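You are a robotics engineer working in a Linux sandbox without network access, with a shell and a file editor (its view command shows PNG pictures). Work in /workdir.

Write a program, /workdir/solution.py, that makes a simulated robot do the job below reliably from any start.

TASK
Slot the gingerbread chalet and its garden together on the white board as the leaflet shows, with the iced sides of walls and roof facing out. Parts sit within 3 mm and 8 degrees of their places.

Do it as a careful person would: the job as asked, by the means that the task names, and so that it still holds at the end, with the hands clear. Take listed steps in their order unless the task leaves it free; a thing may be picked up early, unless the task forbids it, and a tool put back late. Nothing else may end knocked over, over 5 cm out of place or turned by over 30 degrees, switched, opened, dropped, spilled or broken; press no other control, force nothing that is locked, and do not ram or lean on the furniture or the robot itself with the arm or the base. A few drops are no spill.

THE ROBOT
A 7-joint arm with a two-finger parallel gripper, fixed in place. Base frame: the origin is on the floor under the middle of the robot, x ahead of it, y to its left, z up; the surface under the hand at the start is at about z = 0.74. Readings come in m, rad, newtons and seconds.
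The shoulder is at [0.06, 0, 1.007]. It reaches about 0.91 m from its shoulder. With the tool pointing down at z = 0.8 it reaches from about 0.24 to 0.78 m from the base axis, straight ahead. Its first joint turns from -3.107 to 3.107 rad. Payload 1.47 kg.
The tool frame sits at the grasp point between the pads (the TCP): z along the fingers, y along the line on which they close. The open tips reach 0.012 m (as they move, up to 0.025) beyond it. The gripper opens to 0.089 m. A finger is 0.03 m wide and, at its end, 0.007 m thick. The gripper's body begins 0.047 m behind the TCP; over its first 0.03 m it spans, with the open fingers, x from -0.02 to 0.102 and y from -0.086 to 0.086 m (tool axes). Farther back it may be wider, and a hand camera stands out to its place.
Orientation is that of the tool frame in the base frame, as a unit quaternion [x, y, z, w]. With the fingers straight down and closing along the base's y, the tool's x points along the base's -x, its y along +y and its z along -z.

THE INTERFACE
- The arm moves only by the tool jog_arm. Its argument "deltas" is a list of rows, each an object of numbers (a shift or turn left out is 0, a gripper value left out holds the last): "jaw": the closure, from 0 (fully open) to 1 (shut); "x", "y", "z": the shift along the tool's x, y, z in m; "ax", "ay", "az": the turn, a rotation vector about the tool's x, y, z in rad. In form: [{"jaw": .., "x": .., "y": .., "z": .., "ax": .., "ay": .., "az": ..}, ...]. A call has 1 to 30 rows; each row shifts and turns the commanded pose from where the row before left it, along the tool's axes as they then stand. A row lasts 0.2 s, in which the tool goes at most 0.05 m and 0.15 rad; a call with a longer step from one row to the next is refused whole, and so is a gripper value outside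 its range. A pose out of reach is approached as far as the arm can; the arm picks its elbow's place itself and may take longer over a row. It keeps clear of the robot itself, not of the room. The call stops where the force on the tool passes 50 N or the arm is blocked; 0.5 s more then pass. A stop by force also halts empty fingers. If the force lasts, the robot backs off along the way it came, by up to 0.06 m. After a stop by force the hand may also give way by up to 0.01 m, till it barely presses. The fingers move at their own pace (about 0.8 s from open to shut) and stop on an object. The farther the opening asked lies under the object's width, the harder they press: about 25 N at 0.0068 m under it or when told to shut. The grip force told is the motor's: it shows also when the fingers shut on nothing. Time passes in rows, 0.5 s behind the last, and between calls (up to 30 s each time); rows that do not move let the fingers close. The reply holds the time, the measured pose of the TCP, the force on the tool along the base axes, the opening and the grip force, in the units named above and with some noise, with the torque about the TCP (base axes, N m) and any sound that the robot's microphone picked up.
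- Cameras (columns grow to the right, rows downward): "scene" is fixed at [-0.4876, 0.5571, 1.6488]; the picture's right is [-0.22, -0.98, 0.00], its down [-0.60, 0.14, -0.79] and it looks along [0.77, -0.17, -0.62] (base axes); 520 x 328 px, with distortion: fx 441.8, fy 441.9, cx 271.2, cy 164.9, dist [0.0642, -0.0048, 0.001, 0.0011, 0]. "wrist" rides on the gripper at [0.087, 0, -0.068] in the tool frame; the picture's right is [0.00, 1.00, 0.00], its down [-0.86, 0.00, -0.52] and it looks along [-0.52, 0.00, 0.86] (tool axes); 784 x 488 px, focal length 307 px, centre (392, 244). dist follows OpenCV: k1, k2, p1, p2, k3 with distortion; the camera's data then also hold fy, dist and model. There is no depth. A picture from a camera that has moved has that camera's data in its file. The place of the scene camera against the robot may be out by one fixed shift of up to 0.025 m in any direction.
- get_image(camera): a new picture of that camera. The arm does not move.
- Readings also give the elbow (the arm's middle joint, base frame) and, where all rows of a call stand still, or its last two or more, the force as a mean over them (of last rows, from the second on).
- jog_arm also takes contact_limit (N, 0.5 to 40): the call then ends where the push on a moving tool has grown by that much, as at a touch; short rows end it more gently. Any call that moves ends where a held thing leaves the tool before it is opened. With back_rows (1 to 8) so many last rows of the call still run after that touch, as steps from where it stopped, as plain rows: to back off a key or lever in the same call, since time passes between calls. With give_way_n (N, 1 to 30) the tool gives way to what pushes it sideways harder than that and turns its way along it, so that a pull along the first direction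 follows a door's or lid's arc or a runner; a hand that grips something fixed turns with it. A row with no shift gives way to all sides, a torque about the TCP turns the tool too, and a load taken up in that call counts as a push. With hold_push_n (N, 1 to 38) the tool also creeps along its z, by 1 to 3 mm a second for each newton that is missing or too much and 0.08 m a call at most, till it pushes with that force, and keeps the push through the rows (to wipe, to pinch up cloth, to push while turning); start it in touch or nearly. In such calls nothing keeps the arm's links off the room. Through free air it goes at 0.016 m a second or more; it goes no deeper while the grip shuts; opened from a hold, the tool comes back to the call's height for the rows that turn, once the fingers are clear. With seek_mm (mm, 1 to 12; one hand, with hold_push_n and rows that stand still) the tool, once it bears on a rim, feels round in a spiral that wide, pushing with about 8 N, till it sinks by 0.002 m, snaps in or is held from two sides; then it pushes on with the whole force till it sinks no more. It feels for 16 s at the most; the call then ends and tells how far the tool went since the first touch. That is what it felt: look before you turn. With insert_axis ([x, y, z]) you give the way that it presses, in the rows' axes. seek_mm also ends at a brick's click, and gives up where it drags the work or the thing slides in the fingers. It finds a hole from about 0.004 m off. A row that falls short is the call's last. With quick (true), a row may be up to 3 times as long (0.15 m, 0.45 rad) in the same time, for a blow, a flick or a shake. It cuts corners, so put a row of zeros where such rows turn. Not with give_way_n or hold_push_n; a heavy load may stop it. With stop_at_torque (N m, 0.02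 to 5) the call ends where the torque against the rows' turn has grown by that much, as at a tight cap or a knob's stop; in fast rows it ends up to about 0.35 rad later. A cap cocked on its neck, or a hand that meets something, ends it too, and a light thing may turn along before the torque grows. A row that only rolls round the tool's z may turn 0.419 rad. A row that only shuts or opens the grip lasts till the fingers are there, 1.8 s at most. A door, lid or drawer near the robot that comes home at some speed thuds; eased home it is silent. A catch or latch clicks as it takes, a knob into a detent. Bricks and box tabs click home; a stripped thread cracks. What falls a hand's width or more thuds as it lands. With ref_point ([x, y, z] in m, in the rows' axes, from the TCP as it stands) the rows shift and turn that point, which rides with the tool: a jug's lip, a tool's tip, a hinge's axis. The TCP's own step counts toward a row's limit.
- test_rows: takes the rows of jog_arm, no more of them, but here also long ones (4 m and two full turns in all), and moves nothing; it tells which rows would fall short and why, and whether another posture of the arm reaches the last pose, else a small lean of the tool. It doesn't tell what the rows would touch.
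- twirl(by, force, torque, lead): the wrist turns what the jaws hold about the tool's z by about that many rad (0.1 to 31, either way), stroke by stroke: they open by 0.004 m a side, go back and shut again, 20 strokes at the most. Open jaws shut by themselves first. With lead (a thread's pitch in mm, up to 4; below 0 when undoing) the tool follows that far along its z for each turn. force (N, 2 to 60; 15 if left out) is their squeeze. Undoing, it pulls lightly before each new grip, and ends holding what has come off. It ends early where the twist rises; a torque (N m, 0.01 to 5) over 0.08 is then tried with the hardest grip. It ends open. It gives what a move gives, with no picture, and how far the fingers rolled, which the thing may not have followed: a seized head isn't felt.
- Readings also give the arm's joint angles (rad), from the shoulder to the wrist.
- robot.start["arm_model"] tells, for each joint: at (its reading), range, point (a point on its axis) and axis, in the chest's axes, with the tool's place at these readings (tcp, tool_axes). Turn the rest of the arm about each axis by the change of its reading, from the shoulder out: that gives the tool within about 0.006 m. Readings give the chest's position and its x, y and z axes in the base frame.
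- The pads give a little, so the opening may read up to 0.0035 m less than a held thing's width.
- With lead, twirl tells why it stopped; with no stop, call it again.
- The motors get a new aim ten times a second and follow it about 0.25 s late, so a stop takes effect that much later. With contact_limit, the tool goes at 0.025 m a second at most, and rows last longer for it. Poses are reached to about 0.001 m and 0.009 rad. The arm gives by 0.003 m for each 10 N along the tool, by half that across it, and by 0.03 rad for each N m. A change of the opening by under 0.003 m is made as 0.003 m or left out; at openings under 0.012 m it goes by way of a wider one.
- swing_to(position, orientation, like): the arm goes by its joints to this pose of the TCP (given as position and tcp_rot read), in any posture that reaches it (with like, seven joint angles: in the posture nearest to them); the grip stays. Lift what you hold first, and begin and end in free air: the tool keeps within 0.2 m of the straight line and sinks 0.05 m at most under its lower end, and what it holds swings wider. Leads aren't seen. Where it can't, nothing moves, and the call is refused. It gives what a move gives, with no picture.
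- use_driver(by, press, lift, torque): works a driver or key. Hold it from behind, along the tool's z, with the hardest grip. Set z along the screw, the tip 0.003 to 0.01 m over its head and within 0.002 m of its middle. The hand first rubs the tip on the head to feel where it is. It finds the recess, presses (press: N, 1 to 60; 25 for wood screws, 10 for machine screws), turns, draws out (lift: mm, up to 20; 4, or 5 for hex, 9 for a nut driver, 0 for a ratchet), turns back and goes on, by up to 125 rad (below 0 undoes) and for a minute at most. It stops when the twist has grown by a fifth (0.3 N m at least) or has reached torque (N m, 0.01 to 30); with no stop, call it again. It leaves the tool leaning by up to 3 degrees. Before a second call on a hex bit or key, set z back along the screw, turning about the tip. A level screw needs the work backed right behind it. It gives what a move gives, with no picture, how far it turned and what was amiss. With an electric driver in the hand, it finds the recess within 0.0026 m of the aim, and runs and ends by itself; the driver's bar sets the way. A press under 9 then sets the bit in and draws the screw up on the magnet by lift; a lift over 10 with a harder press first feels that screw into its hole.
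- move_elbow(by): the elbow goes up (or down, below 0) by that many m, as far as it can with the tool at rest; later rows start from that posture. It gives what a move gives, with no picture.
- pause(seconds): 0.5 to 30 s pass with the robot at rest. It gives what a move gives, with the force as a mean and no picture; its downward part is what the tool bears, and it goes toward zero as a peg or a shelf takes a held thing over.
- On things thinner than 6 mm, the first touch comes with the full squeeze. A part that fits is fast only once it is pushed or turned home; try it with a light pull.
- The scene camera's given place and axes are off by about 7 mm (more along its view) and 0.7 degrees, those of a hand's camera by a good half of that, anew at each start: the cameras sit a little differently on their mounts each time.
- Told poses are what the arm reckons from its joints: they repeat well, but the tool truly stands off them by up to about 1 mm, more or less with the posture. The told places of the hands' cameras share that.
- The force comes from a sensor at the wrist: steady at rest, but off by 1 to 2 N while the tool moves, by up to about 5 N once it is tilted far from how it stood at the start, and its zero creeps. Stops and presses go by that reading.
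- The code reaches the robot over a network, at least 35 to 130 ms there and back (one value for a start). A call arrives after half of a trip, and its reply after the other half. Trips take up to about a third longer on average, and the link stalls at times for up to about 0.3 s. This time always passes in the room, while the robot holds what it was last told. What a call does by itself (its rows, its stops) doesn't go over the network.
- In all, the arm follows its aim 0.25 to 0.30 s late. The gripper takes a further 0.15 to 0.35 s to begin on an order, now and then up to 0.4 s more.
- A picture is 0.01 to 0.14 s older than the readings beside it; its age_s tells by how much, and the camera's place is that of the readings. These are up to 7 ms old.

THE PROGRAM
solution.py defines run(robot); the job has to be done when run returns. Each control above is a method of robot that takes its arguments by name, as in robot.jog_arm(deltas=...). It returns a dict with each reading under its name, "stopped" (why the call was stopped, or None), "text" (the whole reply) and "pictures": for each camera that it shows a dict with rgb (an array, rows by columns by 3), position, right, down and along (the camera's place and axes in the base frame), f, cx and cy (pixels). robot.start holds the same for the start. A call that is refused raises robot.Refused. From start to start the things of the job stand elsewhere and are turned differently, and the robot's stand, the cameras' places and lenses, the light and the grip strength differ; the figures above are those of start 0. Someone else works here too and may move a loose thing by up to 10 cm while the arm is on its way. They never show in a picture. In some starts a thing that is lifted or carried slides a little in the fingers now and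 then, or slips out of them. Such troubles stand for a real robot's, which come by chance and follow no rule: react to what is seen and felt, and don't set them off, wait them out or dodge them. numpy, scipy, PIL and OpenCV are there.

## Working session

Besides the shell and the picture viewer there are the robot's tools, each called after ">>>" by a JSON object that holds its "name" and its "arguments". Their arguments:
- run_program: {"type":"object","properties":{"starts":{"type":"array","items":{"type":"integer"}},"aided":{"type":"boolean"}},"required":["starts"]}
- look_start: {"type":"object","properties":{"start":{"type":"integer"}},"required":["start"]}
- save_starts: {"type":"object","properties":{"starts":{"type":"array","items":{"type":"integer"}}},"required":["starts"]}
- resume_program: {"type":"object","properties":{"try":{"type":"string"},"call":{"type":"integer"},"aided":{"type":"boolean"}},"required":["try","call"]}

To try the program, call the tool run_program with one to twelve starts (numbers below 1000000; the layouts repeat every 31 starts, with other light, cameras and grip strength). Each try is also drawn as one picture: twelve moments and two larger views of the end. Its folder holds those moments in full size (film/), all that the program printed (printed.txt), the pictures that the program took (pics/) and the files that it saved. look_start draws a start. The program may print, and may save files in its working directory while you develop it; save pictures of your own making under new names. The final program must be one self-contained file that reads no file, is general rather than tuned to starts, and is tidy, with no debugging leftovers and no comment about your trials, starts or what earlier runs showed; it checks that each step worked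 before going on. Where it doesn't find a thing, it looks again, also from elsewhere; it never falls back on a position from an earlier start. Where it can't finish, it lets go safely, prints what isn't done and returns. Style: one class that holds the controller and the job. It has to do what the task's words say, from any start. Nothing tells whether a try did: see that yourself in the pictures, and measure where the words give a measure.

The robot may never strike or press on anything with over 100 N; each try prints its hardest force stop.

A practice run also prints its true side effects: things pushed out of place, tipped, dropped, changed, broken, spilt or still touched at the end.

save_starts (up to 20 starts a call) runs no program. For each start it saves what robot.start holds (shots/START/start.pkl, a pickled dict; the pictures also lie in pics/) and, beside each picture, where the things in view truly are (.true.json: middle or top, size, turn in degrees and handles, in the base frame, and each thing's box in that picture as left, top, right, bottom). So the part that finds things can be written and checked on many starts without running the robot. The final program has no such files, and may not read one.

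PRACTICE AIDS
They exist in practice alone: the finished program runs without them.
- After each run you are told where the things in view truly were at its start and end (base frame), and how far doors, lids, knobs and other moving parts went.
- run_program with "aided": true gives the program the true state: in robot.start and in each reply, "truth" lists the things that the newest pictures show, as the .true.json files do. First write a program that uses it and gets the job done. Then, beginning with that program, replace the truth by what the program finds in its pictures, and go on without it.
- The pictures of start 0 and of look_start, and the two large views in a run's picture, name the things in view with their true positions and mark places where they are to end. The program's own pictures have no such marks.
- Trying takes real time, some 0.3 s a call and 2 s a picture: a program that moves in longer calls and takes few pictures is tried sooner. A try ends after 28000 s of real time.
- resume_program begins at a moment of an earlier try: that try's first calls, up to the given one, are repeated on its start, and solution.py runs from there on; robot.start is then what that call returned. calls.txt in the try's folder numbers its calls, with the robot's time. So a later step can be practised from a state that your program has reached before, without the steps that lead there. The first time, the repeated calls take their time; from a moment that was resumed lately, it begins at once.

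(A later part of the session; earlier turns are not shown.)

>>> {"name": "run_program", "arguments": {"starts": [427,428,429,430,431,432,433,434,435,436,437,438]}}

```text
start 427: the program ran to its end; ended at 1399 s after 1184 calls; force stops 0; side effects: none; picture: runs/067_start427/film.png
truly, at the start (base frame, m): gingerbread board middle [0.377, 0.357, 0.748], turned -46.0 degrees; gingerbread side wall middle [0.179, 0.505, 0.783], turned -49.0 degrees; gingerbread gable middle [0.247, 0.564, 0.798], turned -49.0 degrees; gingerbread side wall middle [0.213, 0.534, 0.783], turned -49.0 degrees; gingerbread gable middle [0.281, 0.594, 0.798], turned -49.0 degrees; gingerbread roof plank middle [0.483, 0.106, 0.744], turned -131.0 degrees; gingerbread roof plank middle [0.546, 0.185, 0.744], turned -119.0 degrees; gingerbread roof plank middle [0.702, 0.332, 0.744], turned -125.0 degrees; gingerbread roof plank middle [0.607, 0.228, 0.744], turned 40.0 degrees; sugar ridge beam middle [0.635, 0.287, 0.746], turned -138.0 degrees; red-dotted fir half middle [0.34, 0.686, 0.789], turned -46.0 degrees; white-dotted fir half middle [0.388, 0.635, 0.784], turned -46.0 degrees; red-dotted fir half middle [0.437, 0.585, 0.789], turned -46.0 degrees; white-dotted fir half middle [0.485, 0.534, 0.784], turned -46.0 degrees; gingerbread chimney middle [0.615, 0.385, 0.759], turned -155.0 degrees; marzipan toadstool middle [0.69, 0.382, 0.759], turned 100.0 degrees
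truly, at the end (base frame, m): gingerbread board middle [0.377, 0.357, 0.748], turned -46.0 degrees; gingerbread side wall middle [0.427, 0.342, 0.777], turned 44.0 degrees; gingerbread gable middle [0.365, 0.346, 0.802], turned -46.0 degrees; gingerbread side wall middle [0.363, 0.408, 0.777], turned -136.0 degrees; gingerbread gable middle [0.425, 0.405, 0.802], turned 134.0 degrees; gingerbread roof plank middle [0.376, 0.395, 0.834], turned 134.0 degrees; gingerbread roof plank middle [0.434, 0.336, 0.819], turned -46.0 degrees; gingerbread roof plank middle [0.414, 0.356, 0.834], turned 134.0 degrees; gingerbread roof plank middle [0.355, 0.415, 0.819], turned -46.0 degrees; sugar ridge beam middle [0.395, 0.376, 0.845], turned 135.0 degrees; red-dotted fir half middle [0.399, 0.245, 0.783], turned -46.0 degrees; white-dotted fir half middle [0.399, 0.245, 0.788], turned -136.0 degrees; red-dotted fir half middle [0.265, 0.385, 0.783], turned -46.0 degrees; white-dotted fir half middle [0.265, 0.385, 0.788], turned -136.0 degrees; gingerbread chimney middle [0.396, 0.376, 0.862], turned -135.0 degrees; marzipan toadstool middle [0.35, 0.282, 0.766], turned 143.0 degrees
done

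start 428: the program ran to its end; ended at 1555 s after 1204 calls; force stops 0; side effects: none; picture: runs/067_start428/film.png
truly, at the start (base frame, m): gingerbread board middle [0.287, 0.383, 0.748], turned 140.0 degrees; gingerbread side wall middle [0.047, 0.501, 0.783], turned -43.0 degrees; gingerbread gable middle [0.108, 0.567, 0.798], turned -43.0 degrees; gingerbread side wall middle [0.078, 0.534, 0.783], turned -43.0 degrees; gingerbread gable middle [0.139, 0.6, 0.798], turned -43.0 degrees; gingerbread roof plank middle [0.428, 0.129, 0.744], turned 32.0 degrees; gingerbread roof plank middle [0.461, 0.193, 0.744], turned 39.0 degrees; gingerbread roof plank middle [0.49, 0.266, 0.744], turned 49.0 degrees; gingerbread roof plank middle [0.533, 0.314, 0.744], turned 37.0 degrees; sugar ridge beam middle [0.617, 0.389, 0.746], turned -66.0 degrees; red-dotted fir half middle [0.329, 0.673, 0.789], turned -49.0 degrees; white-dotted fir half middle [0.376, 0.62, 0.784], turned -49.0 degrees; red-dotted fir half middle [0.422, 0.568, 0.789], turned -49.0 degrees; white-dotted fir half middle [0.468, 0.515, 0.784], turned -49.0 degrees; gingerbread chimney middle [0.36, 0.72, 0.75], turned 43.0 degrees; marzipan toadstool middle [0.463, 0.388, 0.759], turned 91.0 degrees
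truly, at the end (base frame, m): gingerbread board middle [0.287, 0.383, 0.748], turned 140.0 degrees; gingerbread side wall middle [0.235, 0.393, 0.777], turned -130.0 degrees; gingerbread gable middle [0.298, 0.396, 0.802], turned 140.0 degrees; gingerbread gable middle [0.244, 0.331, 0.802], turned -40.0 degrees; gingerbread roof plank middle [0.314, 0.328, 0.819], turned -40.0 degrees; gingerbread roof plank middle [0.228, 0.4, 0.819], turned -40.0 degrees; gingerbread roof plank middle [0.25, 0.381, 0.834], turned 140.0 degrees; gingerbread roof plank middle [0.292, 0.346, 0.834], turned -40.0 degrees; sugar ridge beam middle [0.271, 0.364, 0.845], turned -40.0 degrees; red-dotted fir half middle [0.253, 0.493, 0.783], turned 140.0 degrees; white-dotted fir half middle [0.252, 0.493, 0.788], turned -130.0 degrees; red-dotted fir half middle [0.401, 0.368, 0.783], turned 140.0 degrees; white-dotted fir half middle [0.401, 0.368, 0.788], turned 50.0 degrees; gingerbread chimney middle [0.271, 0.364, 0.862], turned 50.0 degrees; marzipan toadstool middle [0.305, 0.462, 0.766], turned 52.0 degrees; wall holder middle [0.093, 0.55, 0.751], turned -43.0 degrees
the plank slipped out of the fingers
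the plank is not where it was
done

start 429: the program ran to its end; ended at 1733 s after 1252 calls; force stops 0; side effects: none; picture: runs/067_start429/film.png
truly, at the start (base frame, m): gingerbread board middle [0.396, 0.257, 0.748], turned -129.0 degrees; gingerbread side wall middle [0.201, 0.346, 0.783], turned -39.0 degrees; gingerbread gable middle [0.257, 0.416, 0.798], turned -39.0 degrees; gingerbread side wall middle [0.229, 0.381, 0.783], turned -39.0 degrees; gingerbread gable middle [0.285, 0.452, 0.798], turned -39.0 degrees; gingerbread roof plank middle [0.456, 0.039, 0.744], turned 46.0 degrees; gingerbread roof plank middle [0.55, 0.058, 0.744], turned 41.0 degrees; gingerbread roof plank middle [0.62, 0.082, 0.744], turned 44.0 degrees; gingerbread roof plank middle [0.74, 0.218, 0.744], turned 172.0 degrees; sugar ridge beam middle [0.663, 0.116, 0.746], turned -144.0 degrees; red-dotted fir half middle [0.379, 0.548, 0.789], turned -40.0 degrees; white-dotted fir half middle [0.433, 0.503, 0.784], turned -40.0 degrees; red-dotted fir half middle [0.486, 0.458, 0.789], turned -40.0 degrees; white-dotted fir half middle [0.54, 0.413, 0.784], turned -40.0 degrees; gingerbread chimney middle [0.602, 0.102, 0.767], turned 162.0 degrees; marzipan toadstool middle [0.614, 0.181, 0.759], turned -101.0 degrees
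truly, at the end (base frame, m): gingerbread board middle [0.396, 0.257, 0.748], turned -129.0 degrees; gingerbread side wall middle [0.445, 0.277, 0.777], turned 141.0 degrees; gingerbread gable middle [0.448, 0.215, 0.802], turned 51.0 degrees; gingerbread side wall middle [0.386, 0.206, 0.777], turned -39.0 degrees; gingerbread gable middle [0.383, 0.268, 0.802], turned -129.0 degrees; gingerbread roof plank middle [0.433, 0.263, 0.834], turned -129.0 degrees; gingerbread roof plank middle [0.451, 0.284, 0.819], turned -129.0 degrees; gingerbread roof plank middle [0.398, 0.221, 0.834], turned -129.0 degrees; gingerbread roof plank middle [0.38, 0.199, 0.819], turned -129.0 degrees; sugar ridge beam middle [0.416, 0.241, 0.845], turned 51.0 degrees; red-dotted fir half middle [0.409, 0.371, 0.783], turned 50.0 degrees; white-dotted fir half middle [0.409, 0.371, 0.788], turned -40.0 degrees; red-dotted fir half middle [0.286, 0.221, 0.783], turned -130.0 degrees; white-dotted fir half middle [0.286, 0.221, 0.788], turned 140.0 degrees; gingerbread chimney middle [0.416, 0.241, 0.862], turned 140.0 degrees; marzipan toadstool middle [0.317, 0.275, 0.766], turned -80.0 degrees
the plank slipped out of the fingers
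the plank slipped out of the fingers
the plank is not where it was
the white_fir slipped out of the fingers
done

start 430: the program ran to its end; ended at 1471 s after 1191 calls; force stops 0; side effects: none; picture: runs/067_start430/film.png
truly, at the start (base frame, m): gingerbread board middle [0.401, -0.059, 0.748], turned -92.0 degrees; gingerbread side wall middle [0.373, 0.167, 0.783], turned -81.0 degrees; gingerbread gable middle [0.462, 0.18, 0.798], turned -81.0 degrees; gingerbread side wall middle [0.418, 0.174, 0.783], turned -81.0 degrees; gingerbread gable middle [0.507, 0.187, 0.798], turned -81.0 degrees; gingerbread roof plank middle [0.298, -0.291, 0.744], turned 0.0 degrees; gingerbread roof plank middle [0.364, -0.326, 0.744], turned -8.0 degrees; gingerbread roof plank middle [0.424, -0.297, 0.744], turned 4.0 degrees; gingerbread roof plank middle [0.547, -0.28, 0.744], turned 73.0 degrees; sugar ridge beam middle [0.526, -0.417, 0.746], turned -137.0 degrees; red-dotted fir half middle [0.615, 0.155, 0.789], turned -83.0 degrees; white-dotted fir half middle [0.624, 0.085, 0.784], turned -83.0 degrees; red-dotted fir half middle [0.632, 0.015, 0.789], turned -83.0 degrees; white-dotted fir half middle [0.64, -0.054, 0.784], turned -83.0 degrees; gingerbread chimney middle [0.361, -0.293, 0.767], turned 55.0 degrees; marzipan toadstool middle [0.653, -0.231, 0.759], turned -128.0 degrees
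truly, at the end (base frame, m): gingerbread board middle [0.401, -0.059, 0.748], turned -92.0 degrees; gingerbread side wall middle [0.426, -0.105, 0.777], turned -2.0 degrees; gingerbread gable middle [0.385, -0.058, 0.802], turned -92.0 degrees; gingerbread side wall middle [0.428, -0.014, 0.777], turned 178.0 degrees; gingerbread gable middle [0.469, -0.06, 0.802], turned 88.0 degrees; gingerbread roof plank middle [0.428, -0.032, 0.834], turned 88.0 degrees; gingerbread roof plank middle [0.427, -0.086, 0.834], turned -92.0 degrees; gingerbread roof plank middle [0.428, -0.004, 0.819], turned 88.0 degrees; gingerbread roof plank middle [0.425, -0.115, 0.819], turned 88.0 degrees; sugar ridge beam middle [0.428, -0.06, 0.845], turned -92.0 degrees; red-dotted fir half middle [0.342, 0.04, 0.783], turned 88.0 degrees; white-dotted fir half middle [0.343, 0.039, 0.788], turned 178.0 degrees; red-dotted fir half middle [0.337, -0.155, 0.783], turned 88.0 degrees; white-dotted fir half middle [0.337, -0.155, 0.788], turned -2.0 degrees; gingerbread chimney middle [0.427, -0.06, 0.862], turned -92.0 degrees; marzipan toadstool middle [0.328, -0.093, 0.766], turned -39.0 degrees
done

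start 431: the program ran to its end; ended at 1552 s after 1261 calls; force stops 0; side effects: none; picture: runs/067_start431/film.png
truly, at the start (base frame, m): gingerbread board middle [0.427, 0.068, 0.748], turned -94.0 degrees; gingerbread side wall middle [0.327, 0.3, 0.783], turned -82.0 degrees; gingerbread gable middle [0.416, 0.313, 0.798], turned -82.0 degrees; gingerbread side wall middle [0.371, 0.306, 0.783], turned -82.0 degrees; gingerbread gable middle [0.46, 0.319, 0.798], turned -82.0 degrees; gingerbread roof plank middle [0.272, -0.084, 0.744], turned 10.0 degrees; gingerbread roof plank middle [0.303, -0.269, 0.744], turned -162.0 degrees; gingerbread roof plank middle [0.391, -0.182, 0.744], turned -9.0 degrees; gingerbread roof plank middle [0.554, -0.14, 0.744], turned 91.0 degrees; sugar ridge beam middle [0.705, -0.167, 0.746], turned -82.0 degrees; red-dotted fir half middle [0.601, 0.336, 0.789], turned -88.0 degrees; white-dotted fir half middle [0.604, 0.266, 0.784], turned -88.0 degrees; red-dotted fir half middle [0.607, 0.196, 0.789], turned -88.0 degrees; white-dotted fir half middle [0.609, 0.127, 0.784], turned -88.0 degrees; gingerbread chimney middle [0.395, -0.232, 0.767], turned -105.0 degrees; marzipan toadstool middle [0.507, -0.187, 0.759], turned 60.0 degrees
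truly, at the end (base frame, m): gingerbread board middle [0.427, 0.069, 0.748], turned -94.0 degrees; gingerbread side wall middle [0.455, 0.113, 0.777], turned 176.0 degrees; gingerbread gable middle [0.41, 0.07, 0.802], turned -94.0 degrees; gingerbread side wall middle [0.449, 0.021, 0.777], turned -4.0 degrees; gingerbread gable middle [0.494, 0.065, 0.802], turned 86.0 degrees; gingerbread roof plank middle [0.456, 0.123, 0.819], turned 86.0 degrees; gingerbread roof plank middle [0.454, 0.094, 0.834], turned -94.0 degrees; gingerbread roof plank middle [0.451, 0.041, 0.834], turned -94.0 degrees; gingerbread roof plank middle [0.449, 0.012, 0.819], turned 86.0 degrees; sugar ridge beam middle [0.453, 0.068, 0.845], turned -94.0 degrees; red-dotted fir half middle [0.358, -0.024, 0.783], turned -94.0 degrees; white-dotted fir half middle [0.371, 0.17, 0.788], turned 176.0 degrees; red-dotted fir half middle [0.372, 0.17, 0.783], turned -94.0 degrees; white-dotted fir half middle [0.358, -0.024, 0.788], turned -4.0 degrees; gingerbread chimney middle [0.453, 0.068, 0.862], turned 176.0 degrees; marzipan toadstool middle [0.352, 0.038, 0.766], turned -153.0 degrees
the plank slipped out of the fingers
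done

start 432: the program ran to its end; ended at 1276 s after 1080 calls; force stops 0; side effects: none; picture: runs/067_start432/film.png
truly, at the start (base frame, m): gingerbread board middle [0.447, 0.077, 0.748], turned -89.0 degrees; gingerbread side wall middle [0.349, 0.305, 0.783], turned -86.0 degrees; gingerbread gable middle [0.439, 0.312, 0.798], turned -86.0 degrees; gingerbread side wall middle [0.394, 0.308, 0.783], turned -86.0 degrees; gingerbread gable middle [0.484, 0.315, 0.798], turned -86.0 degrees; gingerbread roof plank middle [0.313, -0.179, 0.744], turned 178.0 degrees; gingerbread roof plank middle [0.293, -0.003, 0.744], turned 176.0 degrees; gingerbread roof plank middle [0.637, -0.195, 0.744], turned -10.0 degrees; gingerbread roof plank middle [0.425, -0.132, 0.744], turned 131.0 degrees; sugar ridge beam middle [0.537, -0.157, 0.746], turned 4.0 degrees; red-dotted fir half middle [0.597, 0.305, 0.789], turned -90.0 degrees; white-dotted fir half middle [0.597, 0.235, 0.784], turned -90.0 degrees; red-dotted fir half middle [0.597, 0.165, 0.789], turned -90.0 degrees; white-dotted fir half middle [0.597, 0.095, 0.784], turned -90.0 degrees; gingerbread chimney middle [0.658, -0.071, 0.759], turned -103.0 degrees; marzipan toadstool middle [0.657, 0.16, 0.759], turned -117.0 degrees
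truly, at the end (base frame, m): gingerbread board middle [0.447, 0.077, 0.748], turned -89.0 degrees; gingerbread side wall middle [0.472, 0.124, 0.777], turned -179.0 degrees; gingerbread gable middle [0.43, 0.077, 0.802], turned -89.0 degrees; gingerbread side wall middle [0.473, 0.032, 0.777], turned 1.0 degrees; gingerbread gable middle [0.514, 0.079, 0.802], turned 91.0 degrees; gingerbread roof plank middle [0.473, 0.051, 0.834], turned 91.0 degrees; gingerbread roof plank middle [0.471, 0.134, 0.819], turned -89.0 degrees; gingerbread roof plank middle [0.472, 0.105, 0.834], turned -89.0 degrees; gingerbread roof plank middle [0.473, 0.022, 0.819], turned 91.0 degrees; sugar ridge beam middle [0.473, 0.078, 0.845], turned -89.0 degrees; red-dotted fir half middle [0.387, -0.02, 0.783], turned -89.0 degrees; white-dotted fir half middle [0.383, 0.174, 0.788], turned -180.0 degrees; red-dotted fir half middle [0.384, 0.174, 0.783], turned -90.0 degrees; white-dotted fir half middle [0.386, -0.02, 0.788], turned 0.0 degrees; gingerbread chimney middle [0.473, 0.078, 0.862], turned 91.0 degrees; marzipan toadstool middle [0.376, 0.041, 0.766], turned -54.0 degrees
done

start 433: the program ran to its end; ended at 1737 s after 1461 calls; force stops 0; side effects: none; picture: runs/067_start433/film.png
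truly, at the start (base frame, m): gingerbread board middle [0.477, 0.297, 0.748], turned -45.0 degrees; gingerbread side wall middle [0.276, 0.479, 0.783], turned -45.0 degrees; gingerbread gable middle [0.34, 0.543, 0.798], turned -45.0 degrees; gingerbread side wall middle [0.308, 0.511, 0.783], turned -45.0 degrees; gingerbread gable middle [0.371, 0.574, 0.798], turned -45.0 degrees; gingerbread roof plank middle [0.564, 0.059, 0.744], turned -113.0 degrees; gingerbread roof plank middle [0.619, 0.114, 0.744], turned 45.0 degrees; gingerbread roof plank middle [0.667, 0.17, 0.744], turned 45.0 degrees; gingerbread roof plank middle [0.796, 0.253, 0.744], turned 54.0 degrees; sugar ridge beam middle [0.787, 0.158, 0.746], turned -125.0 degrees; red-dotted fir half middle [0.448, 0.617, 0.789], turned -48.0 degrees; white-dotted fir half middle [0.494, 0.564, 0.784], turned -48.0 degrees; red-dotted fir half middle [0.541, 0.512, 0.789], turned -48.0 degrees; white-dotted fir half middle [0.587, 0.459, 0.784], turned -48.0 degrees; gingerbread chimney middle [0.577, 0.416, 0.759], turned -134.0 degrees; marzipan toadstool middle [0.672, 0.255, 0.759], turned 138.0 degrees
truly, at the end (base frame, m): gingerbread board middle [0.477, 0.297, 0.748], turned -45.0 degrees; gingerbread side wall middle [0.527, 0.282, 0.777], turned 45.0 degrees; gingerbread gable middle [0.465, 0.285, 0.802], turned -45.0 degrees; gingerbread gable middle [0.524, 0.344, 0.802], turned 135.0 degrees; gingerbread roof plank middle [0.475, 0.334, 0.834], turned -45.0 degrees; gingerbread roof plank middle [0.533, 0.275, 0.819], turned 135.0 degrees; gingerbread roof plank middle [0.455, 0.354, 0.819], turned 135.0 degrees; gingerbread roof plank middle [0.513, 0.295, 0.834], turned 135.0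 degrees; sugar ridge beam middle [0.495, 0.314, 0.845], turned -45.0 degrees; red-dotted fir half middle [0.501, 0.184, 0.783], turned -45.0 degrees; white-dotted fir half middle [0.501, 0.184, 0.788], turned -135.0 degrees; red-dotted fir half middle [0.366, 0.322, 0.783], turned -45.0 degrees; white-dotted fir half middle [0.366, 0.323, 0.788], turned -135.0 degrees; gingerbread chimney middle [0.495, 0.314, 0.862], turned 135.0 degrees; marzipan toadstool middle [0.452, 0.22, 0.766], turned 89.0 degrees; fir holder middle [0.544, 0.508, 0.751], turned -48.0 degrees
truly, parts that move: red mailer left inner wall turns from 90 (shut) to 0 (open) degrees: 0 at the start, 0 to 0 on the way, 0 at the end; red mailer left front ear turns from 90 (shut) to 0 (open) degrees: -0 at the start, -0 to -0 on the way, -0 at the end
done

start 434: the program ran to its end; ended at 1561 s after 1181 calls; force stops 0; side effects: none; picture: runs/067_start434/film.png
truly, at the start (base frame, m): gingerbread board middle [0.462, 0.318, 0.748], turned -46.0 degrees; gingerbread side wall middle [0.201, 0.411, 0.783], turned -29.0 degrees; gingerbread gable middle [0.245, 0.49, 0.798], turned -29.0 degrees; gingerbread side wall middle [0.223, 0.45, 0.783], turned -29.0 degrees; gingerbread gable middle [0.267, 0.529, 0.798], turned -29.0 degrees; gingerbread roof plank middle [0.573, -0.007, 0.744], turned 64.0 degrees; gingerbread roof plank middle [0.553, 0.107, 0.744], turned 43.0 degrees; gingerbread roof plank middle [0.607, 0.149, 0.744], turned 47.0 degrees; gingerbread roof plank middle [0.707, 0.284, 0.744], turned 51.0 degrees; sugar ridge beam middle [0.782, 0.15, 0.746], turned 31.0 degrees; red-dotted fir half middle [0.354, 0.64, 0.789], turned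 -46.0 degrees; white-dotted fir half middle [0.402, 0.59, 0.784], turned -46.0 degrees; red-dotted fir half middle [0.451, 0.54, 0.789], turned -46.0 degrees; white-dotted fir half middle [0.5, 0.489, 0.784], turned -46.0 degrees; gingerbread chimney middle [0.428, 0.481, 0.759], turned 127.0 degrees; marzipan toadstool middle [0.643, 0.233, 0.759], turned -168.0 degrees
truly, at the end (base frame, m): gingerbread board middle [0.462, 0.318, 0.748], turned -46.0 degrees; gingerbread side wall middle [0.512, 0.302, 0.777], turned 44.0 degrees; gingerbread gable middle [0.45, 0.306, 0.802], turned -46.0 degrees; gingerbread side wall middle [0.449, 0.368, 0.777], turned -136.0 degrees; gingerbread gable middle [0.511, 0.364, 0.802], turned 134.0 degrees; gingerbread roof plank middle [0.462, 0.355, 0.834], turned 134.0 degrees; gingerbread roof plank middle [0.519, 0.295, 0.819], turned 134.0 degrees; gingerbread roof plank middle [0.442, 0.375, 0.819], turned 134.0 degrees; gingerbread roof plank middle [0.5, 0.316, 0.834], turned 134.0 degrees; sugar ridge beam middle [0.481, 0.335, 0.845], turned 134.0 degrees; red-dotted fir half middle [0.485, 0.205, 0.783], turned -46.0 degrees; white-dotted fir half middle [0.35, 0.345, 0.788], turned -136.0 degrees; red-dotted fir half middle [0.35, 0.345, 0.783], turned -46.0 degrees; white-dotted fir half middle [0.485, 0.205, 0.788], turned -137.0 degrees; gingerbread chimney middle [0.481, 0.335, 0.862], turned 134.0 degrees; marzipan toadstool middle [0.435, 0.242, 0.766], turned 145.0 degrees
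the chimney is not where it was
done

start 435: the program ran to its end; ended at 1779 s after 1307 calls; force stops 0; side effects: none; picture: runs/067_start435/film.png
truly, at the start (base frame, m): gingerbread board middle [0.45, -0.08, 0.748], turned -89.0 degrees; gingerbread side wall middle [0.325, 0.159, 0.783], turned -86.0 degrees; gingerbread gable middle [0.415, 0.165, 0.798], turned -86.0 degrees; gingerbread side wall middle [0.37, 0.162, 0.783], turned -86.0 degrees; gingerbread gable middle [0.46, 0.168, 0.798], turned -86.0 degrees; gingerbread roof plank middle [0.292, -0.408, 0.744], turned 167.0 degrees; gingerbread roof plank middle [0.363, -0.336, 0.744], turned -7.0 degrees; gingerbread roof plank middle [0.29, -0.249, 0.744], turned 11.0 degrees; gingerbread roof plank middle [0.437, -0.331, 0.744], turned -166.0 degrees; sugar ridge beam middle [0.567, -0.311, 0.746], turned -2.0 degrees; red-dotted fir half middle [0.613, 0.134, 0.789], turned -89.0 degrees; white-dotted fir half middle [0.614, 0.064, 0.784], turned -89.0 degrees; red-dotted fir half middle [0.615, -0.006, 0.789], turned -89.0 degrees; white-dotted fir half middle [0.616, -0.076, 0.784], turned -89.0 degrees; gingerbread chimney middle [0.545, 0.115, 0.759], turned 111.0 degrees; marzipan toadstool middle [0.297, -0.169, 0.759], turned -85.0 degrees
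truly, at the end (base frame, m): gingerbread board middle [0.45, -0.08, 0.748], turned -89.0 degrees; gingerbread side wall middle [0.476, -0.125, 0.777], turned 1.0 degrees; gingerbread gable middle [0.434, -0.08, 0.802], turned -89.0 degrees; gingerbread side wall middle [0.475, -0.033, 0.777], turned -179.0 degrees; gingerbread gable middle [0.518, -0.078, 0.802], turned 91.0 degrees; gingerbread roof plank middle [0.475, -0.052, 0.834], turned -89.0 degrees; gingerbread roof plank middle [0.477, -0.135, 0.819], turned 91.0 degrees; gingerbread roof plank middle [0.476, -0.106, 0.834], turned 91.0 degrees; gingerbread roof plank middle [0.475, -0.023, 0.819], turned -89.0 degrees; sugar ridge beam middle [0.476, -0.079, 0.845], turned -89.0 degrees; red-dotted fir half middle [0.387, 0.016, 0.783], turned 91.0 degrees; white-dotted fir half middle [0.387, 0.016, 0.788], turned -179.0 degrees; red-dotted fir half middle [0.39, -0.178, 0.783], turned 91.0 degrees; white-dotted fir half middle [0.39, -0.178, 0.788], turned 1.0 degrees; gingerbread chimney middle [0.476, -0.08, 0.862], turned 1.0 degrees; marzipan toadstool middle [0.379, -0.117, 0.766], turned -55.0 degrees
the red_fir slipped out of the fingers
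the white_fir slipped out of the fingers
done

start 436: the program ran to its end; ended at 1847 s after 1547 calls; force stops 0; side effects: none; picture: runs/067_start436/film.png
truly, at the start (base frame, m): gingerbread board middle [0.433, 0.282, 0.748], turned 32.0 degrees; gingerbread side wall middle [0.259, 0.441, 0.783], turned -44.0 degrees; gingerbread gable middle [0.322, 0.506, 0.798], turned -44.0 degrees; gingerbread side wall middle [0.291, 0.474, 0.783], turned -44.0 degrees; gingerbread gable middle [0.353, 0.538, 0.798], turned -44.0 degrees; gingerbread roof plank middle [0.552, 0.012, 0.744], turned 27.0 degrees; gingerbread roof plank middle [0.73, 0.251, 0.744], turned 110.0 degrees; gingerbread roof plank middle [0.605, 0.138, 0.744], turned -142.0 degrees; gingerbread roof plank middle [0.65, 0.185, 0.744], turned 41.0 degrees; sugar ridge beam middle [0.848, 0.19, 0.746], turned -161.0 degrees; red-dotted fir half middle [0.459, 0.564, 0.789], turned -47.0 degrees; white-dotted fir half middle [0.506, 0.512, 0.784], turned -47.0 degrees; red-dotted fir half middle [0.554, 0.461, 0.789], turned -47.0 degrees; white-dotted fir half middle [0.601, 0.409, 0.784], turned -47.0 degrees; gingerbread chimney middle [0.566, 0.1, 0.759], turned 141.0 degrees; marzipan toadstool middle [0.442, 0.067, 0.759], turned -26.0 degrees
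truly, at the end (base frame, m): gingerbread board middle [0.433, 0.282, 0.748], turned 32.0 degrees; gingerbread side wall middle [0.381, 0.278, 0.777], turned -58.0 degrees; gingerbread gable middle [0.397, 0.338, 0.802], turned -148.0 degrees; gingerbread side wall middle [0.458, 0.328, 0.777], turned 122.0 degrees; gingerbread gable middle [0.442, 0.267, 0.802], turned 32.0 degrees; gingerbread roof plank middle [0.442, 0.317, 0.834], turned -148.0 degrees; gingerbread roof plank middle [0.396, 0.289, 0.834], turned 32.0 degrees; gingerbread roof plank middle [0.372, 0.274, 0.819], turned 32.0 degrees; gingerbread roof plank middle [0.466, 0.332, 0.819], turned -148.0 degrees; sugar ridge beam middle [0.419, 0.304, 0.845], turned -147.0 degrees; red-dotted fir half middle [0.384, 0.178, 0.783], turned 32.0 degrees; white-dotted fir half middle [0.384, 0.178, 0.788], turned 122.0 degrees; red-dotted fir half middle [0.548, 0.282, 0.783], turned -148.0 degrees; white-dotted fir half middle [0.548, 0.281, 0.788], turned 122.0 degrees; gingerbread chimney middle [0.419, 0.304, 0.862], turned 123.0 degrees; marzipan toadstool middle [0.502, 0.24, 0.766], turned -148.0 degrees
the plank slipped out of the fingers
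the plank does not go in
done

start 437: the program ran to its end; ended at 1983 s after 1487 calls; force stops 0; side effects: none; picture: runs/067_start437/film.png
truly, at the start (base frame, m): gingerbread board middle [0.35, 0.401, 0.748], turned -44.0 degrees; gingerbread side wall middle [0.098, 0.47, 0.783], turned -42.0 degrees; gingerbread gable middle [0.158, 0.537, 0.798], turned -42.0 degrees; gingerbread side wall middle [0.128, 0.504, 0.783], turned -42.0 degrees; gingerbread gable middle [0.188, 0.571, 0.798], turned -42.0 degrees; gingerbread roof plank middle [0.426, 0.152, 0.744], turned 52.0 degrees; gingerbread roof plank middle [0.477, 0.194, 0.744], turned 43.0 degrees; gingerbread roof plank middle [0.524, 0.23, 0.744], turned 52.0 degrees; gingerbread roof plank middle [0.555, 0.295, 0.744], turned 42.0 degrees; sugar ridge beam middle [0.589, 0.327, 0.746], turned -138.0 degrees; red-dotted fir half middle [0.354, 0.641, 0.789], turned -42.0 degrees; white-dotted fir half middle [0.406, 0.594, 0.784], turned -42.0 degrees; red-dotted fir half middle [0.458, 0.548, 0.789], turned -42.0 degrees; white-dotted fir half middle [0.51, 0.501, 0.784], turned -42.0 degrees; gingerbread chimney middle [0.462, 0.288, 0.75], turned 54.0 degrees; marzipan toadstool middle [0.444, 0.505, 0.759], turned -43.0 degrees
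truly, at the end (base frame, m): gingerbread board middle [0.35, 0.401, 0.748], turned -44.0 degrees; gingerbread side wall middle [0.335, 0.451, 0.777], turned -134.0 degrees; gingerbread gable middle [0.339, 0.389, 0.802], turned -44.0 degrees; gingerbread side wall middle [0.401, 0.387, 0.777], turned 46.0 degrees; gingerbread gable middle [0.397, 0.449, 0.802], turned 136.0 degrees; gingerbread roof plank middle [0.349, 0.438, 0.834], turned -44.0 degrees; gingerbread roof plank middle [0.408, 0.381, 0.819], turned -44.0 degrees; gingerbread roof plank middle [0.388, 0.401, 0.834], turned -44.0 degrees; gingerbread roof plank middle [0.328, 0.458, 0.819], turned -44.0 degrees; sugar ridge beam middle [0.368, 0.419, 0.845], turned 136.0 degrees; red-dotted fir half middle [0.376, 0.289, 0.783], turned -44.0 degrees; white-dotted fir half middle [0.376, 0.289, 0.788], turned -134.0 degrees; red-dotted fir half middle [0.238, 0.425, 0.783], turned -44.0 degrees; white-dotted fir half middle [0.237, 0.425, 0.788], turned 46.0 degrees; gingerbread chimney middle [0.369, 0.419, 0.862], turned 136.0 degrees; marzipan toadstool middle [0.326, 0.324, 0.766], turned 64.0 degrees
the chimney is not where it was
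done

start 438: the program ran to its end; ended at 2289 s after 1809 calls; force stops 0; side effects: none; picture: runs/067_start438/film.png
truly, at the start (base frame, m): gingerbread board middle [0.298, 0.349, 0.748], turned -41.0 degrees; gingerbread side wall middle [0.097, 0.487, 0.783], turned -39.0 degrees; gingerbread gable middle [0.154, 0.557, 0.798], turned -39.0 degrees; gingerbread side wall middle [0.125, 0.522, 0.783], turned -39.0 degrees; gingerbread gable middle [0.182, 0.591, 0.798], turned -39.0 degrees; gingerbread roof plank middle [0.412, 0.077, 0.744], turned 50.0 degrees; gingerbread roof plank middle [0.425, 0.162, 0.744], turned 44.0 degrees; gingerbread roof plank middle [0.491, 0.187, 0.744], turned 47.0 degrees; gingerbread roof plank middle [0.526, 0.222, 0.744], turned 45.0 degrees; sugar ridge beam middle [0.632, 0.364, 0.746], turned 47.0 degrees; red-dotted fir half middle [0.308, 0.662, 0.789], turned -53.0 degrees; white-dotted fir half middle [0.35, 0.606, 0.784], turned -53.0 degrees; red-dotted fir half middle [0.392, 0.55, 0.789], turned -53.0 degrees; white-dotted fir half middle [0.434, 0.494, 0.784], turned -53.0 degrees; gingerbread chimney middle [0.604, 0.167, 0.75], turned -33.0 degrees; marzipan toadstool middle [0.494, 0.13, 0.759], turned -134.0 degrees
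truly, at the end (base frame, m): gingerbread board middle [0.299, 0.349, 0.748], turned -41.0 degrees; gingerbread side wall middle [0.35, 0.338, 0.777], turned 49.0 degrees; gingerbread gable middle [0.287, 0.337, 0.802], turned -41.0 degrees; gingerbread gable middle [0.342, 0.4, 0.802], turned 139.0 degrees; gingerbread roof plank middle [0.295, 0.387, 0.834], turned -41.0 degrees; gingerbread roof plank middle [0.335, 0.351, 0.834], turned -41.0 degrees; gingerbread roof plank middle [0.357, 0.332, 0.819], turned 139.0 degrees; gingerbread roof plank middle [0.273, 0.405, 0.819], turned 139.0 degrees; sugar ridge beam middle [0.315, 0.369, 0.845], turned -41.0 degrees; red-dotted fir half middle [0.331, 0.239, 0.783], turned -42.0 degrees; white-dotted fir half middle [0.186, 0.366, 0.788], turned -131.0 degrees; red-dotted fir half middle [0.185, 0.367, 0.783], turned -41.0 degrees; white-dotted fir half middle [0.331, 0.24, 0.788], turned 49.0 degrees; gingerbread chimney middle [0.315, 0.369, 0.862], turned 139.0 degrees; marzipan toadstool middle [0.278, 0.271, 0.766], turned -24.0 degrees; wall holder middle [0.139, 0.539, 0.751], turned -39.0 degrees
the plank does not go in
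done
```

```bash
cd /workdir && md5sum solution.py final_067.py && wc -l solution.py && ls runs | tail -15 && ls runs/067_start428 | head -20 && cat t69.py | head -60
```

```text
4ef3f2350fe417f0b39a6d908bf237f0  solution.py
4ef3f2350fe417f0b39a6d908bf237f0  final_067.py
2286 solution.py
065_start418
066_start418
067_start427
067_start428
067_start429
067_start430
067_start431
067_start432
067_start433
067_start434
067_start435
067_start436
067_start437
067_start438
x335
calls.txt
film
film.png
pics
printed.txt
solution.py
exec(open('/workdir/dev.py').read())
E={322:"376 241 135|w326 256 777 -135|g388 253 802 135|g329 194 802 -45|p319 262 819 135|p398 184 819 135|p339 242 834 -45|p378 204 834 135|b359 224 845 135|r489 216 783 -45|h489 215 788 45|r352 353 783 -45|h352 353 788 -135|c359 225 862 -45|t402 317 766 0",
323:"337 373 -43|w321 423 777 -133|g325 361 802 -43|w388 360 777 47|g383 422 802 137|p313 429 819 137|p374 373 834 -43|p334 410 834 -43|p395 354 819 -43|b355 392 845 -43|r365 261 783 -43|h224 395 788 -134|r224 395 783 -43|h365 261 788 47|c355 392 862 47|t314 296 766 0",
324:"443 76 -89|w467 123 777 -179|g426 76 802 -89|w469 31 777 1|g510 78 802 91|p469 50 834 91|p468 133 819 91|p470 21 819 -89|p468 104 834 91|b469 77 845 -89|r378 172 783 91|h378 171 788 -179|r383 -23 783 91|h383 -22 788 -179|c469 76 862 -178|t371 38 766 0",
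325:"298 339 -146|w350 344 777 124|g288 354 802 -146|w274 293 777 -56|g335 284 802 34|p334 333 834 -146|p289 304 834 -146|p358 350 819 -146|p266 288 819 -146|b312 319 845 -146|r183 336 783 -146|h343 444 788 -56|r343 444 783 -146|h183 336 788 -56|c312 320 862 34|t228 378 766 0",
326:"415 302 -143|w466 309 777 127|g455 248 802 37|w392 254 777 -53|g404 315 802 -143|p451 298 834 37|p474 314 819 -143|p408 266 834 37|p385 248 819 -143|b429 281 845 -143|r300 293 783 -143|h300 293 788 -53|r455 410 783 -143|h456 410 788 -53|c429 281 862 -143|t342 338 766 0",
327:"329 428 -45|w315 478 777 -135|g318 416 802 -45|w380 413 777 45|g377 475 802 135|p328 465 834 -45|p387 406 819 -45|p367 427 834 -45|p308 485 819 135|b348 446 845 135|r354 315 783 -45|h353 315 788 -135|r216 453 783 -45|h216 453 788 -135|c348 446 862 -45|t303 351 766 0",
328:"325 299 -52|w316 351 777 -142|g311 289 802 -52|w373 278 777 38|g378 341 802 128|p328 337 834 -52|p310 359 819 128|p379 271 819 128|p361 294 834 -52|b345 316 845 -52|r335 184 783 -52|h216 338 788 -142|r217 337 783 -52|h335 184 788 38|c345 316 862 38|t290 226 766 0",
329:"230 402 -42|w212 451 777 -132|g218 389 802 -42|w281 390 777 48|g274 452 802 138|p266 403 834 -42|p287 383 819 138|p204 457 819 138|p226 439 834 138|b246 420 845 -42|r261 290 783 -42|h116 420 788 -132|r116 420 783 -42|h261 290 788 -132|c246 420 862 -42|t208 324 766 0",
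330:"334 342 -43|w318 391 777 -133|g323 329 802 -43|w385 328 777 47|g380 390 802 137|p371 342 834 -43|p311 397 819 -43|p392 322 819 137|p332 378 834 -43|b352 360 845 -43|r362 230 783 -43|h221 363 788 -134|r221 363 783 -43|h363 230 788 46|c352 360 862 137|t311 265 766 0",
331:"386 -80 -99|w404 -130 777 -9|g369 -78 802 -99|w418 -39 777 171|g452 -91 802 81|p407 -111 834 81|p415 -58 834 -99|p403 -139 819 -99|p419 -29 819 81|b412 -84 845 81|r340 25 783 81|h340 25 788 171|r310 -166 783 81|h310 -166 788 -9|c412 -84 862 -9|t310 -105 766 0",
332:"423 63 -89|w447 110 777 -178|g406 63 802 -89|w449 18 777 2|g490 65 802 91|p449 9 819 -89|p448 37 834 -89|p446 120 819 91|p447 91 834 -89|b448 64 845 91|r362 -35 783 -89|h358 158 788 -179|r358 159 783 -89|h362 -35 788 -179|c448 64 862 1|t351 26 766 0",
333:"461 373 -46|w511 358 777 44|g509 420 802 134|w447 424 777 -136|g448 362 802 -46|p498 372 834 134|p460 411 834 134|p517 351 819 134|p440 431 819 134|b479 391 845 134|r483 260 783 -46|h483 259 788 -136|r349 399 783 -46|h349 399 788 -136|c480 391 862 -46|t434 297 766 0"}
K=dict(w='wall',g='gable',p='plank',b='beam',r='red_fir',h='white_fir',c='chimney',t='toadstool');SY=dict(w=360,g=360,p=180,b=180,r=180,h=180,c=90,t=1)
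def check(E):
  for n,s in E.items():
    s=s.split('|');x,y,a=map(float,s[0].split());B=pose([x*MM,y*MM,.756],rot(0,0,np.radians(a)));out=[]
    for e in s[1:]:
        k=K[e[0]];*c,yaw=map(float,e[1:].split());yaw+=90*(k in LONG)
        d,M=min(((norm(apply(B@m,SHAPES[k].middle)*1000-c),B@m) for _,kk,ms in STEPS if kk==k for m in ms),key=lambda z:z[0])
        t=(yaw-np.degrees(np.arctan2(M[1,0],M[0,0]))+SY[e[0]]/2)%SY[e[0]]-SY[e[0]]/2;out.append((round(d,1),round(abs(t)),k))
    print(n,len(out),'parts; worst mm',float(max(out)[0]),"deg",max(o[1] for o in out))
if __name__=='__main__': check(E)
```

View /workdir/runs/067_start428/film.png

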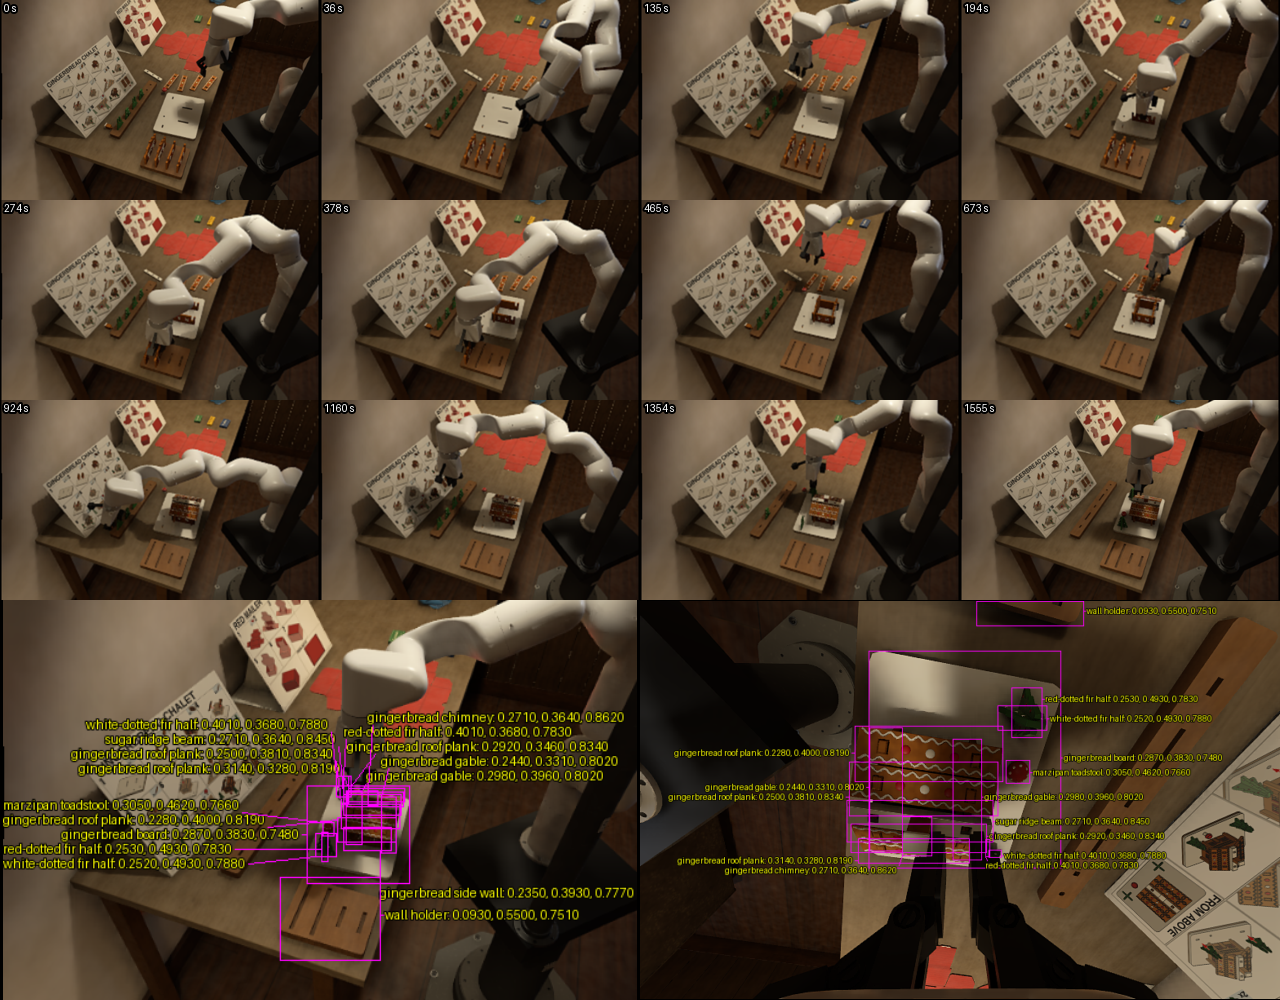

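```bash
cd /workdir && for d in runs/067_start4*; do echo "== $d"; cat $d/printed.txt | tail -12; ls $d/film | tail -3 | tr '\n' ' '; ls $d/pics | grep png | tail -2 | tr '\n' ' '; echo; done
```

```text
== runs/067_start427
done
09_1070s.png 10_1250s.png 11_1399s.png 970_wrist.png 972_wrist.png 
== runs/067_start428
the plank slipped out of the fingers
the plank is not where it was
done
09_1160s.png 10_1354s.png 11_1555s.png 995_wrist.png 998_wrist.png 
== runs/067_start429
the plank slipped out of the fingers
the plank slipped out of the fingers
the plank is not where it was
the white_fir slipped out of the fingers
done
09_1270s.png 10_1563s.png 11_1733s.png 973_wrist.png 975_wrist.png 
== runs/067_start430
done
09_1079s.png 10_1261s.png 11_1471s.png 944_wrist.png 946_wrist.png 
== runs/067_start431
the plank slipped out of the fingers
done
09_1166s.png 10_1360s.png 11_1552s.png 996_wrist.png 999_wrist.png 
== runs/067_start432
done
09_1001s.png 10_1111s.png 11_1276s.png 934_wrist.png 936_wrist.png 
== runs/067_start433
done
09_1269s.png 10_1559s.png 11_1737s.png 980_wrist.png 982_wrist.png 
== runs/067_start434
the chimney is not where it was
done
09_1168s.png 10_1364s.png 11_1561s.png 981_wrist.png 983_wrist.png 
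== runs/067_start435
the red_fir slipped out of the fingers
the white_fir slipped out of the fingers
done
09_1278s.png 10_1594s.png 11_1779s.png 979_wrist.png 981_wrist.png 
== runs/067_start436
the plank slipped out of the fingers
the plank does not go in
done
09_1285s.png 10_1584s.png 11_1847s.png 983_wrist.png 985_wrist.png 
== runs/067_start437
the chimney is not where it was
done
09_1412s.png 10_1757s.png 11_1983s.png 990_wrist.png 992_wrist.png 
== runs/067_start438
the plank does not go in
done
09_1606s.png 10_1879s.png 11_2289s.png 995_wrist.png 998_wrist.png 
```

```bash
cd /workdir && cat > m_end.py <<'E'
import glob,re
from PIL import Image,ImageDraw
ims=[]
for d in sorted(glob.glob('runs/067_start4*')):
    f=sorted(glob.glob(d+'/pics/*_wrist.png'),key=lambda s:int(re.findall(r'(\d+)_wrist',s)[0]))
    print(d,len(f),f[-4:])
    im=Image.open(f[-1]).convert('RGB').crop((152,20,632,380)); ImageDraw.Draw(im).text((4,4),d[-3:],fill='yellow'); ims.append(im)
M=Image.new('RGB',(480*4,360*3))
for i,im in enumerate(ims): M.paste(im,(480*(i%4),360*(i//4)))
M.save('end067.png')
E
python3 m_end.py; ls runs/067_start433/pics | tail -5; ls runs/067_start433/film
```

```text
runs/067_start427 112 ['runs/067_start427/pics/1229_wrist.png', 'runs/067_start427/pics/1231_wrist.png', 'runs/067_start427/pics/1233_wrist.png', 'runs/067_start427/pics/1236_wrist.png']
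runs/067_start428 140 ['runs/067_start428/pics/1250_wrist.png', 'runs/067_start428/pics/1252_wrist.png', 'runs/067_start428/pics/1254_wrist.png', 'runs/067_start428/pics/1256_wrist.png']
runs/067_start429 146 ['runs/067_start429/pics/1301_wrist.png', 'runs/067_start429/pics/1303_wrist.png', 'runs/067_start429/pics/1305_wrist.png', 'runs/067_start429/pics/1307_wrist.png']
runs/067_start430 134 ['runs/067_start430/pics/1231_wrist.png', 'runs/067_start430/pics/1233_wrist.png', 'runs/067_start430/pics/1240_wrist.png', 'runs/067_start430/pics/1241_wrist.png']
runs/067_start431 134 ['runs/067_start431/pics/1306_wrist.png', 'runs/067_start431/pics/1308_wrist.png', 'runs/067_start431/pics/1310_wrist.png', 'runs/067_start431/pics/1312_wrist.png']
runs/067_start432 113 ['runs/067_start432/pics/1124_wrist.png', 'runs/067_start432/pics/1126_wrist.png', 'runs/067_start432/pics/1128_wrist.png', 'runs/067_start432/pics/1130_wrist.png']
runs/067_start433 122 ['runs/067_start433/pics/1511_wrist.png', 'runs/067_start433/pics/1513_wrist.png', 'runs/067_start433/pics/1515_wrist.png', 'runs/067_start433/pics/1518_wrist.png']
runs/067_start434 132 ['runs/067_start434/pics/1228_wrist.png', 'runs/067_start434/pics/1230_wrist.png', 'runs/067_start434/pics/1232_wrist.png', 'runs/067_start434/pics/1234_wrist.png']
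runs/067_start435 148 ['runs/067_start435/pics/1357_wrist.png', 'runs/067_start435/pics/1359_wrist.png', 'runs/067_start435/pics/1361_wrist.png', 'runs/067_start435/pics/1364_wrist.png']
runs/067_start436 149 ['runs/067_start436/pics/1597_wrist.png', 'runs/067_start436/pics/1599_wrist.png', 'runs/067_start436/pics/1601_wrist.png', 'runs/067_start436/pics/1603_wrist.png']
runs/067_start437 176 ['runs/067_start437/pics/1488_wrist.png', 'runs/067_start437/pics/1490_wrist.png', 'runs/067_start437/pics/1515_wrist.png', 'runs/067_start437/pics/1518_wrist.png']
runs/067_start438 170 ['runs/067_start438/pics/1864_wrist.png', 'runs/067_start438/pics/1866_wrist.png', 'runs/067_start438/pics/1868_wrist.png', 'runs/067_start438/pics/1870_wrist.png']
967_wrist.png
980_wrist.json
980_wrist.png
982_wrist.json
982_wrist.png
00_0s.png
01_38s.png
02_150s.png
03_208s.png
04_286s.png
05_443s.png
06_609s.png
07_927s.png
08_1087s.png
09_1269s.png
10_1559s.png
11_1737s.png
```

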